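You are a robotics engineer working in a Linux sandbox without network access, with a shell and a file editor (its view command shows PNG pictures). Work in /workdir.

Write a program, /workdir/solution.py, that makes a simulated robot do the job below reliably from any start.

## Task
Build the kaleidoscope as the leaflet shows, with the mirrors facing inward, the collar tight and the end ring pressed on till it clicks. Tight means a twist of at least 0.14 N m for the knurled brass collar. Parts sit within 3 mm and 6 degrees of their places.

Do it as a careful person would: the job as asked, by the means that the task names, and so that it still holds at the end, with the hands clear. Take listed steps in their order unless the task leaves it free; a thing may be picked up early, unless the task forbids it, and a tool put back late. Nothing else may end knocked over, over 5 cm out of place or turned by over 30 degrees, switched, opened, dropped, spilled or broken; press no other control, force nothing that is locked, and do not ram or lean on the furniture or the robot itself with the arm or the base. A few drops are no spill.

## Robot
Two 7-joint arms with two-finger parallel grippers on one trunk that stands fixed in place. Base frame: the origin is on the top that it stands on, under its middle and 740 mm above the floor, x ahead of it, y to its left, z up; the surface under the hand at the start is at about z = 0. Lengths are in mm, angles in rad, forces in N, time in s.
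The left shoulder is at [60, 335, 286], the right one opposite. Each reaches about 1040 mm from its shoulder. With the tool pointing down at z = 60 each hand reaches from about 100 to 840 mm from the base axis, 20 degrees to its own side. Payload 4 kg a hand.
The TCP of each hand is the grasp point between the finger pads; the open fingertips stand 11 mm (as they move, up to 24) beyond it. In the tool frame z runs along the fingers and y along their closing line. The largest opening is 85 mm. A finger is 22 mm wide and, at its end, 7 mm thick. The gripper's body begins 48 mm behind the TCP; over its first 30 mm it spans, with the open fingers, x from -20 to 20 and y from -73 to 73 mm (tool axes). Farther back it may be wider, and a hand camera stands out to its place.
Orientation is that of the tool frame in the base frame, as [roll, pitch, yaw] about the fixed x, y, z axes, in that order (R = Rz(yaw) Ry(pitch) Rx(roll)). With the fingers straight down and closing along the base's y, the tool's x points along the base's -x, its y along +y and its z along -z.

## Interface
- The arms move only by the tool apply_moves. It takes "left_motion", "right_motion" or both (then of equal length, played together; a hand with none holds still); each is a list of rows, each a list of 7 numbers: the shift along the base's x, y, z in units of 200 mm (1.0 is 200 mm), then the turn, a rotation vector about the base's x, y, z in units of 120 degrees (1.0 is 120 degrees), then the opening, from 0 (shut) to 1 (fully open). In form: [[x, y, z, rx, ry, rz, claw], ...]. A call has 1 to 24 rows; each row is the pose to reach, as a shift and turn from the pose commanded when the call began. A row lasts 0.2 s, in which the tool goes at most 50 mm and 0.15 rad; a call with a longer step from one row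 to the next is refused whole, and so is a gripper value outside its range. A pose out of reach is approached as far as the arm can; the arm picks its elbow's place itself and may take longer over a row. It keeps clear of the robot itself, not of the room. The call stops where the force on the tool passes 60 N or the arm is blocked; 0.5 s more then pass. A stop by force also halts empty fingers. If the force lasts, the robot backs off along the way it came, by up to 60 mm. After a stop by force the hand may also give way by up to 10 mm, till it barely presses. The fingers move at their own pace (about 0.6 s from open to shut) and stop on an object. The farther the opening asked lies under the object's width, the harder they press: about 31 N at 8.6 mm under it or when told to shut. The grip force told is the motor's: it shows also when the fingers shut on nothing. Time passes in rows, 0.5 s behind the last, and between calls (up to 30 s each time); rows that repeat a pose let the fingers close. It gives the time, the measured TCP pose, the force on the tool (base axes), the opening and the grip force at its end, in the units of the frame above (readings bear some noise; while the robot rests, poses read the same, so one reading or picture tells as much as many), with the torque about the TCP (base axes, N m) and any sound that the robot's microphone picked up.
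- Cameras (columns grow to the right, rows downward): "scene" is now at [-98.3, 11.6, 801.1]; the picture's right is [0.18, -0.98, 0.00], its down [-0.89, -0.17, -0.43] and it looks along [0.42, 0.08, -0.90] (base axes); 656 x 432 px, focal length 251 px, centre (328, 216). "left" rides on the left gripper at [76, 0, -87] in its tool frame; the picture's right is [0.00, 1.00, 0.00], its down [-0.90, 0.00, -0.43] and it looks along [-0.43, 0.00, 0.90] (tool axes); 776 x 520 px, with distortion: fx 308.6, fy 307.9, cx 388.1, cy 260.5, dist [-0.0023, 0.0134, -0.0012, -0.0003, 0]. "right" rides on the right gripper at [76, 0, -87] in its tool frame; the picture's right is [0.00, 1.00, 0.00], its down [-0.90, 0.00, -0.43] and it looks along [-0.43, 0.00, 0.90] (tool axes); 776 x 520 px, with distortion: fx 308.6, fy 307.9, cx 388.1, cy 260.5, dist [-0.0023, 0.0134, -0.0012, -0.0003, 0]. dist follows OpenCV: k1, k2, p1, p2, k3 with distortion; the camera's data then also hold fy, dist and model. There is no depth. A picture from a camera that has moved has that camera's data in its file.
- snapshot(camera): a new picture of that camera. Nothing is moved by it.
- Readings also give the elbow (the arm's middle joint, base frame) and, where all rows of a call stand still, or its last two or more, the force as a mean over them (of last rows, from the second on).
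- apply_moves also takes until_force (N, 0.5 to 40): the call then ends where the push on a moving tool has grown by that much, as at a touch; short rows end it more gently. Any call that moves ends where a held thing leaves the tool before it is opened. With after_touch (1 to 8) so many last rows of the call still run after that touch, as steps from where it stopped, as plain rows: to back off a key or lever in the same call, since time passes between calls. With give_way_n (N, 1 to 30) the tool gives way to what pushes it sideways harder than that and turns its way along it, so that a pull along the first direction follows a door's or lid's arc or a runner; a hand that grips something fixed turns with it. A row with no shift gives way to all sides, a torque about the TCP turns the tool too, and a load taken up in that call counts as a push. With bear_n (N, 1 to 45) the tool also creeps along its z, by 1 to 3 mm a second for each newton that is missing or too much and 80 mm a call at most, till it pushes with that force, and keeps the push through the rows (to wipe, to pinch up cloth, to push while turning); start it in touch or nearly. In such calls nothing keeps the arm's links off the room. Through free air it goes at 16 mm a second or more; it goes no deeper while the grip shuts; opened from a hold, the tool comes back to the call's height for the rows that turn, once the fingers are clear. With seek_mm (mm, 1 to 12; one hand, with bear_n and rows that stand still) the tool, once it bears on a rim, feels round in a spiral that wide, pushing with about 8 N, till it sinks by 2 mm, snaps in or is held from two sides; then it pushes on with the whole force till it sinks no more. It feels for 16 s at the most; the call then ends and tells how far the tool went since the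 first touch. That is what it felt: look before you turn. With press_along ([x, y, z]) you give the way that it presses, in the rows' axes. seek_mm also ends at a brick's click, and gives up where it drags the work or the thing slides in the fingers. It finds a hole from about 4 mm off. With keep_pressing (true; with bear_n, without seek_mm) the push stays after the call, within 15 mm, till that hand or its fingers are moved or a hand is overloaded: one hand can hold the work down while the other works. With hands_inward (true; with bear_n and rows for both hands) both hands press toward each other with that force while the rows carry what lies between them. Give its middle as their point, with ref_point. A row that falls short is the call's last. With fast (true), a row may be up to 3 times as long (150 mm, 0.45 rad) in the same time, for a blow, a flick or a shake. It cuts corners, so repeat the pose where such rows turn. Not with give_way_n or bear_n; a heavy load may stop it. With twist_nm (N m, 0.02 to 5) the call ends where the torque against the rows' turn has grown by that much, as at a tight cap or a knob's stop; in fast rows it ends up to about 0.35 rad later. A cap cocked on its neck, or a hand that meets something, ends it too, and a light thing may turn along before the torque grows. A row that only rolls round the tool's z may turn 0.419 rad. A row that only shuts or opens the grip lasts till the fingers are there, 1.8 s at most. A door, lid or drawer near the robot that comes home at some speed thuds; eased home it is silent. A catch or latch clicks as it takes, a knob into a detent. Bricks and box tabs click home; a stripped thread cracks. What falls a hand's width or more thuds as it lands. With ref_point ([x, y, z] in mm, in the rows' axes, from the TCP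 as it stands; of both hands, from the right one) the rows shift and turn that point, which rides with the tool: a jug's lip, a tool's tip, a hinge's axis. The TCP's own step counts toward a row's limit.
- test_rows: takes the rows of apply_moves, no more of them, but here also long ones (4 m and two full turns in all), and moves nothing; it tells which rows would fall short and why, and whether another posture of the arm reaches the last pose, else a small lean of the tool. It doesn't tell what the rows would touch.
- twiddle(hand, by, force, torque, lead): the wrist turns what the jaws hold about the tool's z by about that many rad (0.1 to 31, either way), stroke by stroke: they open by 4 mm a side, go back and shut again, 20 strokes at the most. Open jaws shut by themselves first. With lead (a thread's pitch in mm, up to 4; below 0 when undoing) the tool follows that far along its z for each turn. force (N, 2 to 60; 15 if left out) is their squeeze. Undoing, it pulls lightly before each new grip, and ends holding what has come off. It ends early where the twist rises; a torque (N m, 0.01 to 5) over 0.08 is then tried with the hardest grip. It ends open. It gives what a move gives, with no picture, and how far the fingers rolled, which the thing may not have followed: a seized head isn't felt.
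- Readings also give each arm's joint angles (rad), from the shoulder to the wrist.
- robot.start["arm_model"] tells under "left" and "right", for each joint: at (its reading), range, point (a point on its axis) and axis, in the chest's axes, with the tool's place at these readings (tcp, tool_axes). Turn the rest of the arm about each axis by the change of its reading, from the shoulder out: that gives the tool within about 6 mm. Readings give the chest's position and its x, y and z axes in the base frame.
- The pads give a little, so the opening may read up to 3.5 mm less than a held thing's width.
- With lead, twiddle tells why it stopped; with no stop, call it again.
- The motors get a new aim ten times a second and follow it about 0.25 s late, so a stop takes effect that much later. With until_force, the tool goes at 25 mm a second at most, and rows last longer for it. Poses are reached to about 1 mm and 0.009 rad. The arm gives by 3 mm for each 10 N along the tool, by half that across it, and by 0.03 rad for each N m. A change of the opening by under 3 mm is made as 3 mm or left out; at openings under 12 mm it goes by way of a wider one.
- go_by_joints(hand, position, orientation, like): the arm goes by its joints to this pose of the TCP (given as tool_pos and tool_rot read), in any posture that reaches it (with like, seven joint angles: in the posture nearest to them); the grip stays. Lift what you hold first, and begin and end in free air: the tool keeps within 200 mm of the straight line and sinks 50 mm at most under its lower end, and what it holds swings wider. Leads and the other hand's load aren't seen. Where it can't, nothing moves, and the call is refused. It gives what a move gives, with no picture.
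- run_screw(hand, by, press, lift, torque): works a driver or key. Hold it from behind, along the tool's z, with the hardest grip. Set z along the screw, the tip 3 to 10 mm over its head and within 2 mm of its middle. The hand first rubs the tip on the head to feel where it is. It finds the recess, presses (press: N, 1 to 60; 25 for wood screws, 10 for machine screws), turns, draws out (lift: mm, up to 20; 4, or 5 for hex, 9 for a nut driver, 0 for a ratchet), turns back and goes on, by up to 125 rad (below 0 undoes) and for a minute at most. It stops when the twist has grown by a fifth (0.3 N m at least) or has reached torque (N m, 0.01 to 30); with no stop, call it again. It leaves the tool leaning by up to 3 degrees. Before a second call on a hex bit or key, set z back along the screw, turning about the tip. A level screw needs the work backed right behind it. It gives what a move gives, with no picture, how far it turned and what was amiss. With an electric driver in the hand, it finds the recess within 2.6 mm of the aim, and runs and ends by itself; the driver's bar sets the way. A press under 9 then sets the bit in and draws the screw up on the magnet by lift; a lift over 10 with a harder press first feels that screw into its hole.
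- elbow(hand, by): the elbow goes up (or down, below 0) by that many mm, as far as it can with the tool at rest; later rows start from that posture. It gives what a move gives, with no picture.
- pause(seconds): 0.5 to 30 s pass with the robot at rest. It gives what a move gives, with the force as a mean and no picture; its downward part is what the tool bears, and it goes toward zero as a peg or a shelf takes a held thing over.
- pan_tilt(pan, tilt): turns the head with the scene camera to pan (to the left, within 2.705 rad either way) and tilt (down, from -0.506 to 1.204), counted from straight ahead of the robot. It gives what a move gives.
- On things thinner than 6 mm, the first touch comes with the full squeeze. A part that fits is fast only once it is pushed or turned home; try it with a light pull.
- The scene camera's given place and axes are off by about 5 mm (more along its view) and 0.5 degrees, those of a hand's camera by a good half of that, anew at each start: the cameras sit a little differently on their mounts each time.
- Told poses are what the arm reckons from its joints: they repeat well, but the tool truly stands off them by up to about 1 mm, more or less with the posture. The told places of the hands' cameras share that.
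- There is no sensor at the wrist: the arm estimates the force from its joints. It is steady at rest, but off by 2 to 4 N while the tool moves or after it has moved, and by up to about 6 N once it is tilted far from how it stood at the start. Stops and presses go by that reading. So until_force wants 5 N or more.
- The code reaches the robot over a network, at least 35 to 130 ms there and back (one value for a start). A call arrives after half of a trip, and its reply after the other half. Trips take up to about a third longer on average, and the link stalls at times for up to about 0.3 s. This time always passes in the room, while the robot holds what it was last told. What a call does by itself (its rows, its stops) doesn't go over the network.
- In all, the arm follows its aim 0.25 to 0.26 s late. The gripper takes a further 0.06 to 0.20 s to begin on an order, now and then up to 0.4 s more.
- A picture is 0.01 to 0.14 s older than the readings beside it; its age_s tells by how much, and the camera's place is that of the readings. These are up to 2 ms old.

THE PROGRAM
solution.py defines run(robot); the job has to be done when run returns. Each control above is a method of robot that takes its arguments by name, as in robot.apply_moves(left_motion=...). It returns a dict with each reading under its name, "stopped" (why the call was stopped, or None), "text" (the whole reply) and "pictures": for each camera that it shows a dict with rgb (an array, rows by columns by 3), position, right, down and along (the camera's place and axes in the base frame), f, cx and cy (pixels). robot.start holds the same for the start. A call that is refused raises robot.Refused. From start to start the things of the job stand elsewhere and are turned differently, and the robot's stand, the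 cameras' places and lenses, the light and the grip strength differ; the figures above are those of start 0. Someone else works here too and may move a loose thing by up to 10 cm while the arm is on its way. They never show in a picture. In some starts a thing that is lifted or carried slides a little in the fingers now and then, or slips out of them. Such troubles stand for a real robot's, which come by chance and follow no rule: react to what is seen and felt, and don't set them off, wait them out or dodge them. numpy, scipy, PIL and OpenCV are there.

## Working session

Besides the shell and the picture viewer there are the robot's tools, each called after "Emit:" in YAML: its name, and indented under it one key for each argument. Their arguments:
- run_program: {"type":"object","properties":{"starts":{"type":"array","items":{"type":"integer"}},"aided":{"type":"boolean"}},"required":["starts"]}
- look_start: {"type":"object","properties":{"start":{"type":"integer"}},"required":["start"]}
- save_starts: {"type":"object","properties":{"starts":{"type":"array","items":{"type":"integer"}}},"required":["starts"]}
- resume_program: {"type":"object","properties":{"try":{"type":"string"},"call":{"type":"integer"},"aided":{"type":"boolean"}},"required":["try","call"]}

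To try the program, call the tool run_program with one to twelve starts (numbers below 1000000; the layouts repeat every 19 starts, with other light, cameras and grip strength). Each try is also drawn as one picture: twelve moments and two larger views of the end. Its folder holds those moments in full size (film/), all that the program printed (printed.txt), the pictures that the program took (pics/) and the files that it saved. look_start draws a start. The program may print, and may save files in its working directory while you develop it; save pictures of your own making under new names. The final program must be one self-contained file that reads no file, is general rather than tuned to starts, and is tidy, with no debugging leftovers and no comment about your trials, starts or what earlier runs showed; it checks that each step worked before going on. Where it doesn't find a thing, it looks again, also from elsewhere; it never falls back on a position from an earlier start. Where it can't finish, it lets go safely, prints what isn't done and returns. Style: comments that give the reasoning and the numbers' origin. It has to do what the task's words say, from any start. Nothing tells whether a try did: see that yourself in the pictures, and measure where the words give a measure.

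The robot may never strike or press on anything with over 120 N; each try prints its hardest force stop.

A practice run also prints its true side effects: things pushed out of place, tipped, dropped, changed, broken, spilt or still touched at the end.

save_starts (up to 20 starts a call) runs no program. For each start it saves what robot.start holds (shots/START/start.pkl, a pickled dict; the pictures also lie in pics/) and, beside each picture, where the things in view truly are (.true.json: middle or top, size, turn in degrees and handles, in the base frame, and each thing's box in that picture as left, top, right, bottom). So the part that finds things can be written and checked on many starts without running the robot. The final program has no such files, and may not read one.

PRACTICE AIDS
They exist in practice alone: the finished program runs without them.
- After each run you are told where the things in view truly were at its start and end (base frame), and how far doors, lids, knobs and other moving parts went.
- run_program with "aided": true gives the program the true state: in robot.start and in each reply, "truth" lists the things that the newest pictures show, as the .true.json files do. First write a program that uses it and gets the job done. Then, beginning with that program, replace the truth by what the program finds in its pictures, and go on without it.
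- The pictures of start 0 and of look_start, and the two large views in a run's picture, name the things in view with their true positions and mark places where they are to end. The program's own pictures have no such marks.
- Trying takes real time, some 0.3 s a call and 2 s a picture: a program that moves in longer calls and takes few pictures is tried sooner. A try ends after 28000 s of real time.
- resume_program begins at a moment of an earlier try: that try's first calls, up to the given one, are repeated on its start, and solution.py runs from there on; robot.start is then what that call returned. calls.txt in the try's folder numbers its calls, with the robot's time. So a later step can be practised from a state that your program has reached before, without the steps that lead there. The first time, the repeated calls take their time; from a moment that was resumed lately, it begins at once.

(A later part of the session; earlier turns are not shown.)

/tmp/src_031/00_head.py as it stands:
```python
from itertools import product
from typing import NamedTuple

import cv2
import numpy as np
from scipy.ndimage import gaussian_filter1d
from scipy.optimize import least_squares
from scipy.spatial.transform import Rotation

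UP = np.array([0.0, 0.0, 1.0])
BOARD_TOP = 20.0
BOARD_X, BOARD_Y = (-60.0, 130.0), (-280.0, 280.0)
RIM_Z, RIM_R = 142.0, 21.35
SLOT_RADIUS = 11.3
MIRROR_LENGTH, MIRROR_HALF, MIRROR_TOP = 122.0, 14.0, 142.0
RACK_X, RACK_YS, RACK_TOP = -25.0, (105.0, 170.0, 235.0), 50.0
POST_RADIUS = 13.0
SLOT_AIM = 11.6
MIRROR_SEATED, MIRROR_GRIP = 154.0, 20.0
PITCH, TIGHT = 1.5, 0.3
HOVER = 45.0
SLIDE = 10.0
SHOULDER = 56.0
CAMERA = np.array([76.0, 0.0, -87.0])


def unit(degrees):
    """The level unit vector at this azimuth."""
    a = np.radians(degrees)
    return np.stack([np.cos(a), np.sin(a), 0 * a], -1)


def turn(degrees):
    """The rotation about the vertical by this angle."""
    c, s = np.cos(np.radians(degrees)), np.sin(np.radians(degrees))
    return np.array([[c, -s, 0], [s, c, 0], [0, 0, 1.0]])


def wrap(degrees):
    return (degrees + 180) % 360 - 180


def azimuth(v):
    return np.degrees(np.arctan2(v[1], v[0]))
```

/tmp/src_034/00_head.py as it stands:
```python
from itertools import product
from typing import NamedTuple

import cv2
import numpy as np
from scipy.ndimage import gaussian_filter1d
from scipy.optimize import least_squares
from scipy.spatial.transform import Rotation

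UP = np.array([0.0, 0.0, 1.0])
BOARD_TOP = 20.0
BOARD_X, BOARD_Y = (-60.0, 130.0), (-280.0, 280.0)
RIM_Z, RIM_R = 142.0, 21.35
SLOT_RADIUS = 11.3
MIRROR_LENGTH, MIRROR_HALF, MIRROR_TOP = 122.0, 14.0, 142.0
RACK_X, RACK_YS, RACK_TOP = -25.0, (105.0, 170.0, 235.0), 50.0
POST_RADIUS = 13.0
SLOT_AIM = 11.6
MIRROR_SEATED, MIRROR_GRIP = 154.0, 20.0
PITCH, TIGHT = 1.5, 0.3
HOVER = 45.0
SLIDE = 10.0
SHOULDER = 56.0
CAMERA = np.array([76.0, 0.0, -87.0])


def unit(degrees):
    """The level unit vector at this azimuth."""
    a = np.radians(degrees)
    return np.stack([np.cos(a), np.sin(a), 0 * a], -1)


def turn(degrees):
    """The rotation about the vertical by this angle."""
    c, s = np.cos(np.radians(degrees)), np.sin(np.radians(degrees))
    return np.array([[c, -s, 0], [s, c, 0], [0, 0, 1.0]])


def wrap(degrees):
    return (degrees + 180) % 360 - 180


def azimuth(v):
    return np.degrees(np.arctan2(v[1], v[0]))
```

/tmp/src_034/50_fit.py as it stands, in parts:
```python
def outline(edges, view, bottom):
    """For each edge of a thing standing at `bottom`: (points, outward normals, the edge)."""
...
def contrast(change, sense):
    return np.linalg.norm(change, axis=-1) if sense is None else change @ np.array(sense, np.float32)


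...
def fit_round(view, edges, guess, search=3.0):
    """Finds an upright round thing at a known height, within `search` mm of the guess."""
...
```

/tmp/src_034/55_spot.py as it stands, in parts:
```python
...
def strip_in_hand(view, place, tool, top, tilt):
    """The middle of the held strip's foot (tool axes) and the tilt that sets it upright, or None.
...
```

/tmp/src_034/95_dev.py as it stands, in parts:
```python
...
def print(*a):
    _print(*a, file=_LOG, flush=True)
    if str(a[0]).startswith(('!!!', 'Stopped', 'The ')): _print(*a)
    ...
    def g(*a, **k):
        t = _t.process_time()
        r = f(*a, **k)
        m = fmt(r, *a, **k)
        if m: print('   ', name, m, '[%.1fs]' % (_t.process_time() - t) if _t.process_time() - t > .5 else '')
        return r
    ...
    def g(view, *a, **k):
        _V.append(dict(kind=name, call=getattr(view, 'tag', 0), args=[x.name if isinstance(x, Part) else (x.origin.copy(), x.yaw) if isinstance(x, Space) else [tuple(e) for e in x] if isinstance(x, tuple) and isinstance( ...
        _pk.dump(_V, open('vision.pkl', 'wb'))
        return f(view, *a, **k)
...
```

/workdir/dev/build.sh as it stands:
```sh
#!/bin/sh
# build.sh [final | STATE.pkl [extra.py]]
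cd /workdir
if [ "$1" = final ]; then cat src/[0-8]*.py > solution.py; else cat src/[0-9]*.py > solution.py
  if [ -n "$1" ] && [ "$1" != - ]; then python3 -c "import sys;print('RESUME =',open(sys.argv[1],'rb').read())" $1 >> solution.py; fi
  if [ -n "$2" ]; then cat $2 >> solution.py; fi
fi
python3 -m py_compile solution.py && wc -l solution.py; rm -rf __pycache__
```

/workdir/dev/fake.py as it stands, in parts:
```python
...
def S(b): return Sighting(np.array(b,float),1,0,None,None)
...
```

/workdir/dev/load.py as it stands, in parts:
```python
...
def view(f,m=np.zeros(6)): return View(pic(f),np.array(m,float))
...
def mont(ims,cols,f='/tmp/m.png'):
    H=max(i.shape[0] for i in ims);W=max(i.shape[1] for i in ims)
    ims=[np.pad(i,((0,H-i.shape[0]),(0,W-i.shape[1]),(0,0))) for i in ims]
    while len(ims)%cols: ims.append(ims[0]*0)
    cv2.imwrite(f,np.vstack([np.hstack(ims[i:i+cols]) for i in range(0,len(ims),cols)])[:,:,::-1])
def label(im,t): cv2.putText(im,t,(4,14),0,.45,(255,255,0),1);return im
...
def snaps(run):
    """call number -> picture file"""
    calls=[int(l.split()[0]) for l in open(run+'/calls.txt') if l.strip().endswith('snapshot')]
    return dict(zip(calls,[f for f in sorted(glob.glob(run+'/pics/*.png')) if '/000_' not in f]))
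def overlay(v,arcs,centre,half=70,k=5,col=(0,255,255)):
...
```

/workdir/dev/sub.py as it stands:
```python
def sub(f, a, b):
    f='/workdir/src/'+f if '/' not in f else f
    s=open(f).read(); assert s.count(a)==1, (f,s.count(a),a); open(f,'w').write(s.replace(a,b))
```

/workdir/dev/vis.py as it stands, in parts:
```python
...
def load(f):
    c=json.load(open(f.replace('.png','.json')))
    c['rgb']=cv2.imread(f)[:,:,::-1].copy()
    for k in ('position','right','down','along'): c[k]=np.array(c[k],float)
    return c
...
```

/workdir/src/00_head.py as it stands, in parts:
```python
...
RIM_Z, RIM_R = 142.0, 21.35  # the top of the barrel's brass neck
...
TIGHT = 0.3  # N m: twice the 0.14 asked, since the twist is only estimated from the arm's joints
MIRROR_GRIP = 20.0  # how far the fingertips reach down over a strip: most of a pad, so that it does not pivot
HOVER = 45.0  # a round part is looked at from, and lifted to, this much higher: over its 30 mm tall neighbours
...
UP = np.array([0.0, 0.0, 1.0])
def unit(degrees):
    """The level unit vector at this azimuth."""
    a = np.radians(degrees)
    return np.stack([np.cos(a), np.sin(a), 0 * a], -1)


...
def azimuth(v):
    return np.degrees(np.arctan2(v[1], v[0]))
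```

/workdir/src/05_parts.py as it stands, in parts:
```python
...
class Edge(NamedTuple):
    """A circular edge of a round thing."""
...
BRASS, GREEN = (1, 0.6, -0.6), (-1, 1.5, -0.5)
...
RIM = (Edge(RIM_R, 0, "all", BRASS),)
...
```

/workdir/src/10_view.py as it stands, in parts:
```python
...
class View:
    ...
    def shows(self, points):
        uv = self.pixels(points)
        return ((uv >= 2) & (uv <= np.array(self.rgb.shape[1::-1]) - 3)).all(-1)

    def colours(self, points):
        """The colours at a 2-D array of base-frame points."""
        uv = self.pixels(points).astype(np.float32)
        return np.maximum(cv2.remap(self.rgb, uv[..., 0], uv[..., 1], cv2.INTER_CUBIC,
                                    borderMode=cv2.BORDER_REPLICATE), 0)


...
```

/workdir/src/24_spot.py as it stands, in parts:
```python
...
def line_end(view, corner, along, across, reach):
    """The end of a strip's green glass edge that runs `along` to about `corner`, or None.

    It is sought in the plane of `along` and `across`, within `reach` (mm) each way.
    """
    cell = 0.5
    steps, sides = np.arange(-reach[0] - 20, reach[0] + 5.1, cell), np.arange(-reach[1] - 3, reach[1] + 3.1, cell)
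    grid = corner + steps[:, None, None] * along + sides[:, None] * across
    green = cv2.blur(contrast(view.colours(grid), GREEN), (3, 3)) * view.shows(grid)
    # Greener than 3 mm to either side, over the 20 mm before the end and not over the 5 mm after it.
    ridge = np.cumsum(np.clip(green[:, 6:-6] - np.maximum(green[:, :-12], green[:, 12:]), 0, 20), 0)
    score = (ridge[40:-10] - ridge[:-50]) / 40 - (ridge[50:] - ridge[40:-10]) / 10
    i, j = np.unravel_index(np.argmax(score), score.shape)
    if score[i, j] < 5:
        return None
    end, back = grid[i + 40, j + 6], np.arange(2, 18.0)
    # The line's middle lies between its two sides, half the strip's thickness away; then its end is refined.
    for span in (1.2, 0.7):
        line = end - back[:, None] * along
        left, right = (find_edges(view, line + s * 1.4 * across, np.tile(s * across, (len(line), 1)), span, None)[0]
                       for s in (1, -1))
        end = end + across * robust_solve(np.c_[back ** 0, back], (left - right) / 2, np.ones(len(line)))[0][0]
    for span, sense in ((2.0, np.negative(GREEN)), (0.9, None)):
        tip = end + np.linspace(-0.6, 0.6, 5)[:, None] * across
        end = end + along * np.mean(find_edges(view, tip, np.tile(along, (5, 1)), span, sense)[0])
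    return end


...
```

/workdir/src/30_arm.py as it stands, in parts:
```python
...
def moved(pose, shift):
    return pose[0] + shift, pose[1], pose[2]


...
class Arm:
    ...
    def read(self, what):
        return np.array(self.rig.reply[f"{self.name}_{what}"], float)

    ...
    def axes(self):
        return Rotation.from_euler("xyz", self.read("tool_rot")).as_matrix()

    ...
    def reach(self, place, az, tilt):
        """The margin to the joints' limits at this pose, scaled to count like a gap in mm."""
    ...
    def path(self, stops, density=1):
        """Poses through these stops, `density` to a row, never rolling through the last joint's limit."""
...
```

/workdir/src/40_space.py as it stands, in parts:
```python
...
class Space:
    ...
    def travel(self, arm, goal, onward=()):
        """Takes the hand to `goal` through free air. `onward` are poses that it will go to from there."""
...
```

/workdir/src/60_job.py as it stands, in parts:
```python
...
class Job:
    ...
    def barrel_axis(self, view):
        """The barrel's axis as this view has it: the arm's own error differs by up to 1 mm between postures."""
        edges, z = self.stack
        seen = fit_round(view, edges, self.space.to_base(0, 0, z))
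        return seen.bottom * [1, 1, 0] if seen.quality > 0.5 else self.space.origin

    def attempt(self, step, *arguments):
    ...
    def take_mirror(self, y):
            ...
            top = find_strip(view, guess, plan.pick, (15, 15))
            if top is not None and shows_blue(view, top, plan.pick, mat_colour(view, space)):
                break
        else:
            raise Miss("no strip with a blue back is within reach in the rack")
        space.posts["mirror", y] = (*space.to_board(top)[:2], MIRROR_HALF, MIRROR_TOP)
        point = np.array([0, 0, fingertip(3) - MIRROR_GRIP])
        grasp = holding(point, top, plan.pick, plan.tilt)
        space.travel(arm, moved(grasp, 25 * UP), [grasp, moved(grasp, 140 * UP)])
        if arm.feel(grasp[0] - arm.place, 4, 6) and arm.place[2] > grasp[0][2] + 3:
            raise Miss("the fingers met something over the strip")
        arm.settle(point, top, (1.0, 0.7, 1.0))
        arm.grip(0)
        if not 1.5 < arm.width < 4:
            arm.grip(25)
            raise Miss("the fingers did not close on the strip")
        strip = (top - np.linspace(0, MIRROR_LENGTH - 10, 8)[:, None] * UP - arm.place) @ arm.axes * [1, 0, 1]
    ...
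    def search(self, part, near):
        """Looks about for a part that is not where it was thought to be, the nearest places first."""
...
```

```bash
cd /workdir; grep -A7 "calibrate" runs/035_start62/log.txt | cut -c1-150; cat > /tmp/a.py <<'EOF'
exec(open('/workdir/dev/load.py').read())
ims=[]
for run,calls in (('runs/035_start62',None),('runs/035_start63',None)):
    V=pickle.load(open(run+'/vision.pkl','rb'));S=snaps(run)
    looks={v['call']:v for v in V if v['kind']=='look'}
    cs=[v for v in V if v['kind']=='fit_round' and v['call'] in [u['call'] for u in V if u['kind']=='strip_in_hand']]
    for c in (cs[0],cs[1],cs[-1]):
        v=view(S[c['call']],looks[c['call']]['mount']); g=c['args'][1]
        s=fit_round(v,RIM,g)
        ims.append(label(overlay(v,[(outline(RIM,v,s.bottom),(0,255,255))],g,half=40,k=6),'%d q%.2f g%.2f'%(c['call'],s.quality,s.growth)))
mont(ims,3)
EOF
python3 /tmp/a.py
```

```text
    calibrate [-3.25 -2.59  4.36] [-1.93 -1.79  2.21] [276.11 289.91 142.  ] 0.10
        [279.59 289.85 147.  ] q0.99 g-0.10
        [279.63 289.77 147.  ] q0.97 g-0.11
        [274.86 286.6  147.  ] q1.00 g-0.18
        [276.16 286.59 147.  ] q1.00 g-0.07
        [273.2  291.79 147.  ] q1.00 g-0.20
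        [272.74 290.81 147.  ] q1.00 g-0.12 
    slot_direction 15.29 
```

View /tmp/m.png

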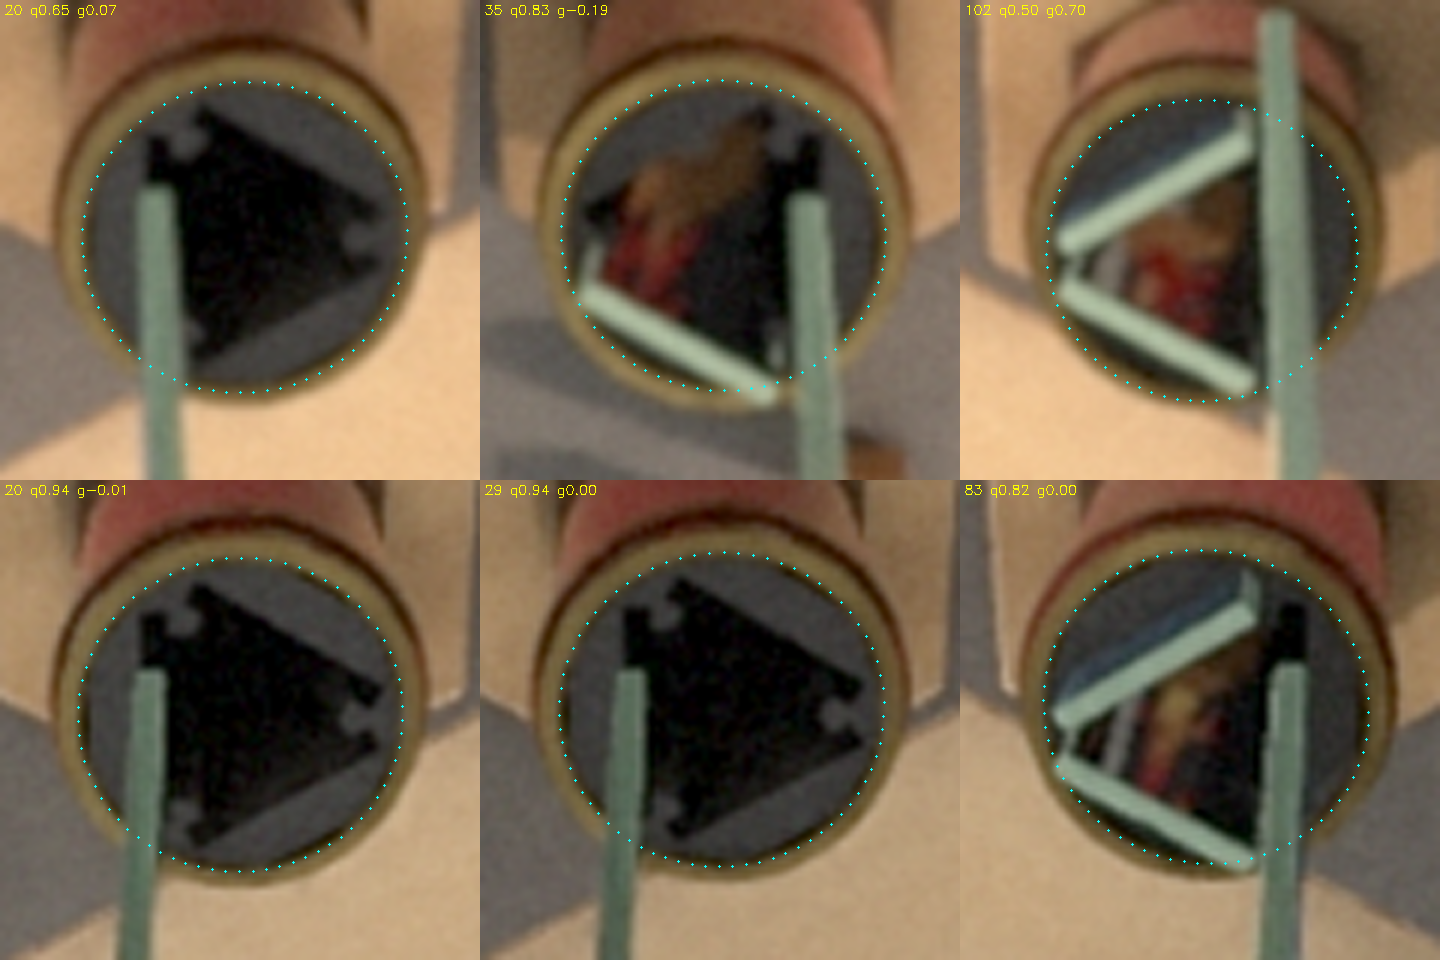

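```bash
cd /workdir; cat > dev/t_rim.py <<'EOF'
exec(open('/workdir/dev/load.py').read())
C=[]
for run in sorted(glob.glob('runs/03[015]_start*')):
    V=pickle.load(open(run+'/vision.pkl','rb'));S=snaps(run)
    looks={v['call']:v for v in V if v['kind']=='look'}
    for c in V:
        if c['kind']=='fit_round' and len(c['args'][0])==1 and c['args'][0][0][0]==RIM_R and looks[c['call']]['mount'] is not None and len(c['args'])==2:
            C.append((run[5:],c['call'],view(S[c['call']],looks[c['call']]['mount']),c['args'][1]))
print(len(C))
base=None
for sense in (BRASS,(1,.6,-1.2),(1,.6,-1.6),(1,.6,-2),(1,0,-1.3),(.5,1,-1.8),(0,1.5,-1.8),(1,1,-2.5)):
    R=[fit_round(v,(Edge(RIM_R,0,'all',sense),),g) for _,_,v,g in C]
    q=np.array([r.quality for r in R]);gr=np.array([r.growth for r in R]);d=np.array([(r.bottom-c[3])[:2] for r,c in zip(R,C)])
    dc=np.array([[x@c[2].axes[:2,0],x@unit(azimuth(c[2].axes[:,0])+90)[:2]] for x,c in zip(d,C)])
    if base is None: base=dc
    ok=np.array(['start62' not in c[0] for c in C])
    print(sense,'q min %.2f p5 %.2f med %.2f'%(q.min(),np.percentile(q,5),np.median(q)),'g %.2f..%.2f med %.2f'%(gr.min(),gr.max(),np.median(gr)),'mean d',dc[ok].mean(0),'sd',dc[ok].std(0),'vs base',(dc-base)[ok].mean(0),(dc-base)[ok].std(0))
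    print('     62:',' '.join('%.2f/%.2f/%s'%(a,b,c.round(1)) for a,b,c in list(zip(q[~ok],gr[~ok],d[~ok]))[:5]))
EOF
python3 dev/t_rim.py
```

```text
179
(1, 0.6, -0.6) q min 0.50 p5 0.75 med 0.90 g -0.19..0.76 med 0.02 mean d [-0.07  0.  ] sd [0.25 0.26] vs base [0. 0.] [0. 0.]
     62: 0.65/0.07/[-0.6  0.2] 0.83/-0.19/[-0.5  0.1] 0.57/0.74/[-1.   0.3] 0.57/0.70/[-1.   0.8] 0.54/0.74/[-1.2  0.6]
(1, 0.6, -1.2) q min 0.53 p5 0.79 med 0.92 g -0.24..0.75 med -0.03 mean d [-0.08  0.01] sd [0.25 0.26] vs base [-0.01  0.01] [0.02 0.02]
     62: 0.74/-0.10/[-0.5  0. ] 0.82/-0.24/[-0.5  0.1] 0.54/0.75/[-1.   0.4] 0.56/0.67/[-1.   0.6] 0.57/0.64/[-1.1  0.5]
(1, 0.6, -1.6) q min 0.40 p5 0.75 med 0.88 g -0.35..0.22 med -0.16 mean d [-0.08  0.05] sd [0.25 0.26] vs base [-0.01  0.05] [0.04 0.05]
     62: 0.79/-0.27/[-0.4 -0.1] 0.86/-0.33/[-0.5  0. ] 0.49/0.03/[-0.4 -0. ] 0.40/0.19/[-0.5  0.2] 0.42/0.22/[-0.6  0.4]
(1, 0.6, -2) q min 0.44 p5 0.62 med 0.75 g -0.78..-0.10 med -0.63 mean d [-0.07  0.15] sd [0.27 0.28] vs base [0.   0.15] [0.09 0.13]
     62: 0.71/-0.46/[-0.4 -0.2] 0.68/-0.58/[-0.4  0.1] 0.57/-0.21/[-0.3 -0.1] 0.44/-0.30/[-0.2 -0.2] 0.51/-0.38/[-0.4 -0.1]
(1, 0, -1.3) q min 0.42 p5 0.60 med 0.74 g -0.79..-0.13 med -0.66 mean d [-0.06  0.15] sd [0.27 0.27] vs base [0.01 0.15] [0.09 0.13]
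     62: 0.64/-0.40/[-0.5 -0.1] 0.71/-0.60/[-0.5 -0. ] 0.51/-0.19/[-0.4 -0. ] 0.42/-0.29/[-0.2 -0.2] 0.49/-0.38/[-0.4 -0. ]
(0.5, 1, -1.8) q min 0.43 p5 0.59 med 0.75 g -0.75..-0.07 med -0.59 mean d [-0.08  0.14] sd [0.27 0.28] vs base [-0.01  0.14] [0.08 0.13]
     62: 0.69/-0.50/[-0.3 -0.2] 0.71/-0.58/[-0.5  0.1] 0.51/-0.18/[-0.3 -0.1] 0.46/-0.37/[-0.3 -0.1] 0.47/-0.24/[-0.2  0.1]
(0, 1.5, -1.8) q min 0.40 p5 0.53 med 0.71 g -0.76..-0.06 med -0.62 mean d [-0.08  0.14] sd [0.27 0.29] vs base [-0.01  0.13] [0.09 0.14]
     62: 0.67/-0.49/[-0.4 -0.2] 0.65/-0.62/[-0.5  0.1] 0.53/-0.19/[-0.2 -0. ] 0.51/-0.52/[-0.1 -0.1] 0.51/-0.38/[-0.2 -0.1]
(1, 1, -2.5) q min 0.40 p5 0.60 med 0.75 g -0.79..-0.09 med -0.65 mean d [-0.07  0.15] sd [0.27 0.28] vs base [0.   0.15] [0.08 0.13]
     62: 0.62/-0.45/[-0.4 -0.2] 0.72/-0.61/[-0.4  0.1] 0.56/-0.21/[-0.3 -0.1] 0.50/-0.25/[-0.3 -0.3] 0.49/-0.41/[-0.4 -0. ]
```

```bash
cd /workdir; cat > dev/t_end.py <<'EOF'
exec(open('/workdir/dev/load.py').read())
LOG=[]
_le=line_end
def line_end(view, corner, along, across, reach):
    cell = 0.5
    steps, sides = np.arange(-reach[0] - 20, reach[0] + 5.1, cell), np.arange(-reach[1] - 3, reach[1] + 3.1, cell)
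    grid = corner + steps[:, None, None] * along + sides[:, None] * across
    green = cv2.blur(contrast(view.colours(grid), GREEN), (3, 3)) * view.shows(grid)
    ridge = np.cumsum(np.clip(green[:, 6:-6] - np.maximum(green[:, :-12], green[:, 12:]), 0, 20), 0)
    score = ((ridge[40:-10] - ridge[:-50]) / 40 - (ridge[50:] - ridge[40:-10]) / 10).max(1)
    t=steps[40:-10];near=abs(t)<3;far=abs(t)>6
    LOG.append((score[near].max(),score[far].max(),t[far][score[far].argmax()]))
    return _le(view, corner, along, across, reach)
out=[]
for run in sorted(glob.glob('runs/03[015]_start*')):
    V=pickle.load(open(run+'/vision.pkl','rb'));S=snaps(run)
    looks={v['call']:v for v in V if v['kind']=='look'}
    for c in V:
        if c['kind']=='strip_in_hand':
            LOG.clear();r=strip_in_hand(view(S[c['call']],looks[c['call']]['mount']),*c['args'])
            out.append((run[5:],c['call'],np.array(LOG).round(1).tolist()))
for k in (0,1):
    o=sorted(out,key=lambda x:x[2][k][0]-x[2][k][1])
    print('corner',k,'median',np.median([x[2][k] for x in out],0))
    for x in o[:9]: print('   ',x[0],x[1],x[2][k])
EOF
python3 dev/t_end.py
```

```text
corner 0 median [19.5 13.2  6.5]
    035_start56 28 [8.5, 19.5, -13.5]
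    030_start22 28 [15.3, 19.3, -7.0]
    030_start33 69 [15.8, 19.3, -6.5]
    030_start33 77 [16.5, 18.6, -6.5]
    030_start2 63 [18.2, 15.4, 6.5]
    030_start14 63 [19.1, 16.2, 6.5]
    035_start59 93 [19.0, 16.0, 6.5]
    035_start59 76 [19.2, 15.5, 6.5]
    035_start58 43 [17.5, 13.6, 6.5]
corner 1 median [19.  13.4  6.5]
    035_start62 95 [18.6, 18.6, -23.0]
    035_start62 68 [18.4, 17.7, -23.5]
    035_start62 77 [18.9, 18.2, -25.0]
    035_start62 54 [18.4, 17.6, -21.5]
    035_start62 87 [18.8, 17.7, -23.5]
    035_start63 29 [18.0, 16.9, -22.5]
    035_start63 20 [19.1, 17.7, -22.0]
    031_start26 46 [15.2, 13.4, 6.5]
    035_start63 83 [16.4, 13.8, -25.0]
```

```bash
cd /workdir; cat > dev/t_end.py <<'EOF'
exec(open('/workdir/dev/load.py').read())
LOG=[]
_le=line_end
VAR=[(20,5,0),(20,10,0),(20,15,0),(20,15,1),(15,15,1),(20,20,1)]
def line_end(view, corner, along, across, reach):
    r=_le(view, corner, along, across, reach)
    cell = 0.5;res=[]
    for B,A,mix in VAR:
        steps, sides = np.arange(-reach[0] - B, reach[0] + A+.1, cell), np.arange(-reach[1] - 3, reach[1] + 3.1, cell)
        grid = corner + steps[:, None, None] * along + sides[:, None] * across
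        green = cv2.blur(contrast(view.colours(grid), GREEN), (3, 3)) * view.shows(grid)
        ridge = np.cumsum(np.clip(green[:, 6:-6] - np.maximum(green[:, :-12], green[:, 12:]), 0, 20), 0)
        b,a=2*B,2*A;i=np.arange(b,len(steps)-a)
        after=(ridge[i+a]-ridge[i])/a
        if mix: after=np.maximum(after,(ridge[i+10]-ridge[i])/10)
        score = ((ridge[i] - ridge[i-b]) / b - after).max(1)
        t=steps[i];t0=(r-corner)@along if r is not None and abs((r-corner)@along)<19 else 0
        near=abs(t-t0)<3;far=abs(t-t0)>10
        res.append((score[near].max(),score[far].max() if far.any() else 0,t[near][score[near].argmax()]-t0))
    LOG.append(res)
    return r
out={'upper':[],'lower':[],'rack':[],'seated':[]}
for run in sorted(glob.glob('runs/03[015]_start*')):
    V=pickle.load(open(run+'/vision.pkl','rb'));S=snaps(run)
    looks={v['call']:v for v in V if v['kind']=='look'}
    for c in V:
        if c['kind'] in('strip_in_hand','find_strip'):
            LOG.clear();r=globals()[c['kind']](view(S[c['call']],looks[c['call']]['mount']),*c['args'])
            if c['kind']=='find_strip': out['rack' if c['args'][2][0]==15 else 'seated'].append(LOG[0])
            else: out['upper'].append(LOG[0]);out['lower'].append(LOG[1])
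for k,v in out.items():
    v=np.array(v);print(k,len(v))
    for n,var in enumerate(VAR): print('   ',var,'true min',np.sort(v[:,n,0])[:3],'margin',np.sort(v[:,n,0]-v[:,n,1])[:5],'off %.1f..%.1f'%(v[:,n,2].min(),v[:,n,2].max()))
EOF
python3 dev/t_end.py
```

```text
upper 143
    (20, 5, 0) true min [17.54 17.88 18.1 ] margin [5.08 5.82 6.33 7.   7.04] off -0.9..1.5
    (20, 10, 0) true min [17.78 18.   18.45] margin [4.68 5.73 6.58 6.87 7.01] off -0.9..1.1
    (20, 15, 0) true min [18.21 18.27 18.42] margin [4.62 5.7  6.28 6.81 6.94] off -0.9..1.1
    (20, 15, 1) true min [17.54 17.88 18.1 ] margin [5.08 5.82 6.33 7.01 7.29] off -0.9..1.2
    (15, 15, 1) true min [16.85 17.68 17.94] margin [6.42 7.7  7.94 8.99 9.58] off -0.9..1.1
    (20, 20, 1) true min [17.54 17.88 18.1 ] margin [5.08 5.82 6.33 7.   7.26] off -0.9..1.2
lower 143
    (20, 5, 0) true min [13.93 14.28 14.57] margin [-0.    0.64  0.74  0.81  1.12] off 0.1..1.5
    (20, 10, 0) true min [14.08 14.4  14.98] margin [0.03 0.38 0.57 0.59 0.93] off -0.1..1.2
    (20, 15, 0) true min [14.24 14.37 15.18] margin [0.02 0.28 0.38 0.39 0.63] off -0.7..0.9
    (20, 15, 1) true min [13.93 14.28 14.57] margin [-0.    0.64  0.74  0.81  1.12] off -0.2..1.5
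    (15, 15, 1) true min [14.13 14.46 14.54] margin [0.07 0.77 1.1  1.13 1.42] off -0.2..1.3
    (20, 20, 1) true min [13.93 14.28 14.57] margin [-0.    0.64  0.74  0.81  1.12] off -0.1..1.5
rack 114
    (20, 5, 0) true min [17.64 17.85 18.21] margin [7.02 7.79 7.92 8.11 8.14] off 0.3..1.5
    (20, 10, 0) true min [17.78 18.21 18.43] margin [7.68 7.75 8.25 8.38 8.55] off 0.0..1.0
    (20, 15, 0) true min [17.97 18.49 18.67] margin [7.97 8.47 8.47 8.54 8.55] off -0.2..1.0
    (20, 15, 1) true min [17.64 17.85 18.21] margin [7.02 8.11 8.23 8.3  8.42] off -0.1..1.5
    (15, 15, 1) true min [17.55 17.66 18.08] margin [6.07 6.19 6.23 6.49 6.63] off -0.1..1.2
    (20, 20, 1) true min [17.64 17.85 18.21] margin [7.08 8.02 8.3  8.31 8.31] off 0.1..1.5
seated 110
    (20, 5, 0) true min [16.76 17.7  17.9 ] margin [7.11 7.18 8.07 8.19 8.59] off -2.3..1.0
    (20, 10, 0) true min [17.65 17.76 18.48] margin [5.85 7.97 8.03 8.25 8.54] off -2.0..0.9
    (20, 15, 0) true min [17.81 18.29 18.56] margin [5.46 5.86 6.33 6.46 6.99] off -2.0..0.7
    (20, 15, 1) true min [16.76 17.61 17.9 ] margin [7.06 7.32 8.23 8.24 8.64] off -2.3..1.0
    (15, 15, 1) true min [16.74 16.96 17.73] margin [ 8.33 10.31 10.74 10.85 11.21] off -2.3..0.9
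    (20, 20, 1) true min [16.76 17.65 17.9 ] margin [7.06 7.26 8.19 8.23 8.66] off -2.3..0.9
```

```bash
cd /workdir; python3 - <<'EOF'
s=open('dev/t_end.py').read()
s=s.replace("VAR=[(20,5,0),(20,10,0),(20,15,0),(20,15,1),(15,15,1),(20,20,1)]","VAR=[(20,5,0),(20,5,1),(20,10,1),(20,5,2),(20,10,2)]")
s=s.replace("if mix: after=np.maximum(after,(ridge[i+10]-ridge[i])/10)","if mix==1: after=after.max(1,keepdims=True)\n        if mix==2: after=cv2.dilate(after,np.ones((1,9)))")
open('dev/t_end.py','w').write(s)
EOF
python3 dev/t_end.py
```

```text
upper 143
    (20, 5, 0) true min [17.54 17.88 18.1 ] margin [5.08 5.82 6.33 7.   7.04] off -0.9..1.5
    (20, 5, 1) true min [12.35 16.72 17.02] margin [1.14 5.89 6.35 7.49 7.89] off -0.9..2.0
    (20, 10, 1) true min [14.59 17.02 17.75] margin [3.17 6.11 7.62 7.89 7.91] off -0.9..1.4
    (20, 5, 2) true min [12.35 16.72 17.02] margin [1.14 5.89 6.35 7.35 7.89] off -0.9..2.0
    (20, 10, 2) true min [14.59 17.02 17.75] margin [3.17 6.11 7.62 7.89 7.91] off -0.9..1.4
lower 143
    (20, 5, 0) true min [13.93 14.28 14.57] margin [-0.    0.64  0.74  0.81  1.12] off 0.1..1.5
    (20, 5, 1) true min [13.75 13.96 14.48] margin [5.68 5.72 5.99 6.57 6.9 ] off -0.3..1.6
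    (20, 10, 1) true min [14.08 14.1  14.96] margin [5.95 6.53 6.95 6.98 7.13] off -1.2..1.1
    (20, 5, 2) true min [13.75 13.96 14.48] margin [5.57 5.68 5.72 6.44 6.57] off -0.3..1.6
    (20, 10, 2) true min [14.08 14.12 14.96] margin [5.95 6.53 6.64 6.8  6.97] off -0.6..1.2
rack 114
    (20, 5, 0) true min [17.64 17.85 18.21] margin [7.02 7.79 7.92 8.11 8.14] off 0.3..1.5
    (20, 5, 1) true min [0.   0.01 0.02] margin [-4.9  -4.52 -4.41 -3.77 -3.68] off -2.7..1.5
    (20, 10, 1) true min [2.73 2.77 2.81] margin [-2.99 -2.62 -2.58 -1.8  -1.68] off -2.9..1.4
    (20, 5, 2) true min [16.73 17.39 17.55] margin [7.19 7.5  7.69 7.73 7.9 ] off -0.1..1.5
    (20, 10, 2) true min [17.34 17.94 18.02] margin [7.77 7.79 7.79 8.21 8.29] off -0.1..1.1
seated 110
    (20, 5, 0) true min [16.76 17.7  17.9 ] margin [7.11 7.18 8.07 8.19 8.59] off -2.3..1.0
    (20, 5, 1) true min [14.57 15.61 16.98] margin [5.41 6.43 7.71 7.82 8.02] off -1.5..2.4
    (20, 10, 1) true min [17.1  17.17 17.64] margin [7.96 8.08 8.21 8.29 8.38] off -1.5..1.3
    (20, 5, 2) true min [14.57 15.61 17.07] margin [5.25 6.43 7.71 7.82 8.11] off -1.5..2.4
    (20, 10, 2) true min [17.1  17.17 17.64] margin [7.96 8.08 8.21 8.29 8.38] off -1.5..1.3
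```

```bash
cd /workdir; python3 - <<'EOF'
import sys; sys.path.insert(0,'dev')
from sub import sub
sub('24_spot.py','''    steps, sides = np.arange(-reach[0] - 20, reach[0] + 5.1, cell), np.arange(-reach[1] - 3, reach[1] + 3.1, cell)
''','''    steps, sides = np.arange(-reach[0] - 20, reach[0] + 10.1, cell), np.arange(-reach[1] - 3, reach[1] + 3.1, cell)
''')
sub('24_spot.py','''    # Greener than 3 mm to either side, over the 20 mm before the end and not over the 5 mm after it.
''','''    # The line is greener than 3 mm to either side, over the 20 mm before its end. Over the 10 mm after the end
    # nothing within 2 mm may be so: else the line's blurred fringe would seem to end where the background changes.
''')
sub('24_spot.py','''    score = (ridge[40:-10] - ridge[:-50]) / 40 - (ridge[50:] - ridge[40:-10]) / 10
''','''    score = (ridge[40:-20] - ridge[:-60]) / 40 - cv2.dilate((ridge[60:] - ridge[40:-20]) / 20, np.ones((1, 9)))
''')
J='60_job.py'
sub(J,'''        return seen.bottom * [1, 1, 0] if seen.quality > 0.5 else self.space.origin
''','''        # A circle of the wrong size has partly caught a neighbouring edge; then the calibrated axis is better.
        return seen.bottom * [1, 1, 0] if seen.quality > 0.5 and abs(seen.growth) < 0.4 else self.space.origin
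''')
sub('00_head.py','MIRROR_GRIP = 20.0  # how far the fingertips reach down over a strip: most of a pad, so that it does not pivot',
 'MIRROR_GRIP = 30.0  # how far the fingertips reach down over a strip: most of a pad, so it can slide and still hold')
sub(J,'space.travel(arm, moved(grasp, 25 * UP), [grasp','space.travel(arm, moved(grasp, (MIRROR_GRIP + 5) * UP), [grasp')
EOF
python3 - <<'EOF'
import glob,re,numpy as np
# growth of the stack's outline as seen before each landing
G={}
for d in sorted(glob.glob('/workdir/runs/03[015]_start*')):
    for blk in open(d+'/log.txt').read().split('=== step ')[6:]:
        m=re.search(r'fit_round \[.*?\] q([\d.]+) g(\S+) d \[(.*?)\]',blk.split('land_part')[0])
        if m: G.setdefault(blk[0],[]).append((float(m[1]),float(m[2]),np.linalg.norm(np.array(m[3].split(),float))))
for k,v in G.items():
    v=np.array(v);print(k,len(v),'q',v[:,0].min(),'g',v[:,1].min(),v[:,1].max(),'d',v[:,2].max().round(2))
EOF
```

```text
5 36 q 0.86 g -0.16 0.11 d 0.51
6 36 q 0.85 g -0.05 0.2 d 0.7
7 36 q 0.65 g -0.11 0.18 d 1.04
8 34 q 0.9 g -0.01 0.23 d 1.21
```

```bash
cd /workdir; dev/build.sh; python3 dev/fake.py 0 2 5 9 14 2>&1 | cut -c1-230; cat > /tmp/chk.py <<'EOF'
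exec(open('/workdir/dev/load.py').read())
n=0;bad=0
for run in sorted(glob.glob('runs/035_start*')):
    V=pickle.load(open(run+'/vision.pkl','rb'));S=snaps(run)
    looks={v['call']:v for v in V if v['kind']=='look'}
    for c in V:
        if c['kind']=='strip_in_hand':
            r=strip_in_hand(view(S[c['call']],looks[c['call']]['mount']),*c['args'])
            if '62' in run or '56' in run: print(run[5:],c['call'],r)
EOF
python3 /tmp/chk.py
```

```text
1650 solution.py
start 0 The kaleidoscope is built.
   t 297 cpu 5 [ 24.  99.  99.  40. 184.  44. 161. 144.] q7 147 m l t0 c6 | m l t0 c11 | m l t0 c17 | colla l t0 c3 | twiddle 150 from roll 90 | clear l t5 c12 | chip  l t0 c9 | frost l t0 c4 | end r l t0 c6
start 2 The kaleidoscope is built.
   t 364 cpu 9 [ 5. 99. 99.  9. 16. 71.  7. 22.] q7 167 JOINTS | m l t0 c8 | m l t0 c51 | m l t20 c129 | colla l t0 c12 | twiddle 120 from roll 140 | clear r t25 c52 | WAY [113.  86. 290.] | clear r t25 c40 | chip  r t25 c37 | fro
start 5 The kaleidoscope is built.
   t 299 cpu 4 [ 50.  99.  99.  44. 184.  66.  97. 232.] q7 151 m l t0 c6 | m l t0 c10 | m l t0 c17 | colla l t0 c2 | twiddle 150 from roll 70 | clear l t20 c32 | chip  l t15 c29 | frost l t0 c6 | end r l t0 c8
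start 9 The kaleidoscope is built.
   t 364 cpu 7 [ 6. 99. 99.  8. 15. 71.  7. 22.] q7 165 JOINTS | m l t0 c8 | m l t0 c51 | m l t20 c131 | colla l t0 c12 | twiddle 120 from roll 140 | clear r t25 c52 | WAY [114.  86. 290.] | clear r t25 c40 | chip  r t25 c37 | fro
start 14 The kaleidoscope is built.
   t 364 cpu 7 [ 6. 99. 99.  8. 16. 71.  7. 22.] q7 171 JOINTS | m l t0 c8 | m l t0 c52 | m l t20 c128 | colla l t0 c12 | twiddle 120 from roll 140 | clear r t25 c52 | WAY [113.  86. 290.] | clear r t25 c40 | chip  r t25 c37 | fro
035_start56 28 (array([  0.19,  -0.03, 143.15]), np.float64(0.042698770708666275))
035_start56 43 (array([ -1.13,  -0.04, 125.18]), np.float64(-0.758117921588289))
035_start56 63 (array([ -0.59,  -0.48, 126.09]), np.float64(-0.2654406736020317))
035_start62 20 (array([  1.03,   0.2 , 127.49]), np.float64(0.20979649462773434))
035_start62 35 (array([ -0.05,  -0.17, 127.31]), np.float64(-0.0340163454699826))
035_start62 54 (array([  0.12,  -0.41, 128.02]), np.float64(0.11036915444283436))
035_start62 68 (array([ -0.3 ,  -0.53, 127.89]), np.float64(-0.08813787741024591))
035_start62 77 (array([ -0.22,  -0.13, 127.66]), np.float64(-0.0507628973935553))
035_start62 87 (array([ -0.38,  -0.46, 127.47]), np.float64(-0.1241426649111258))
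035_start62 95 (array([ -0.14,  -0.51, 127.77]), np.float64(-0.013872098129905325))
035_start62 102 (array([ -0.39,  -0.32, 127.5 ]), np.float64(-0.13156783837492403))
```

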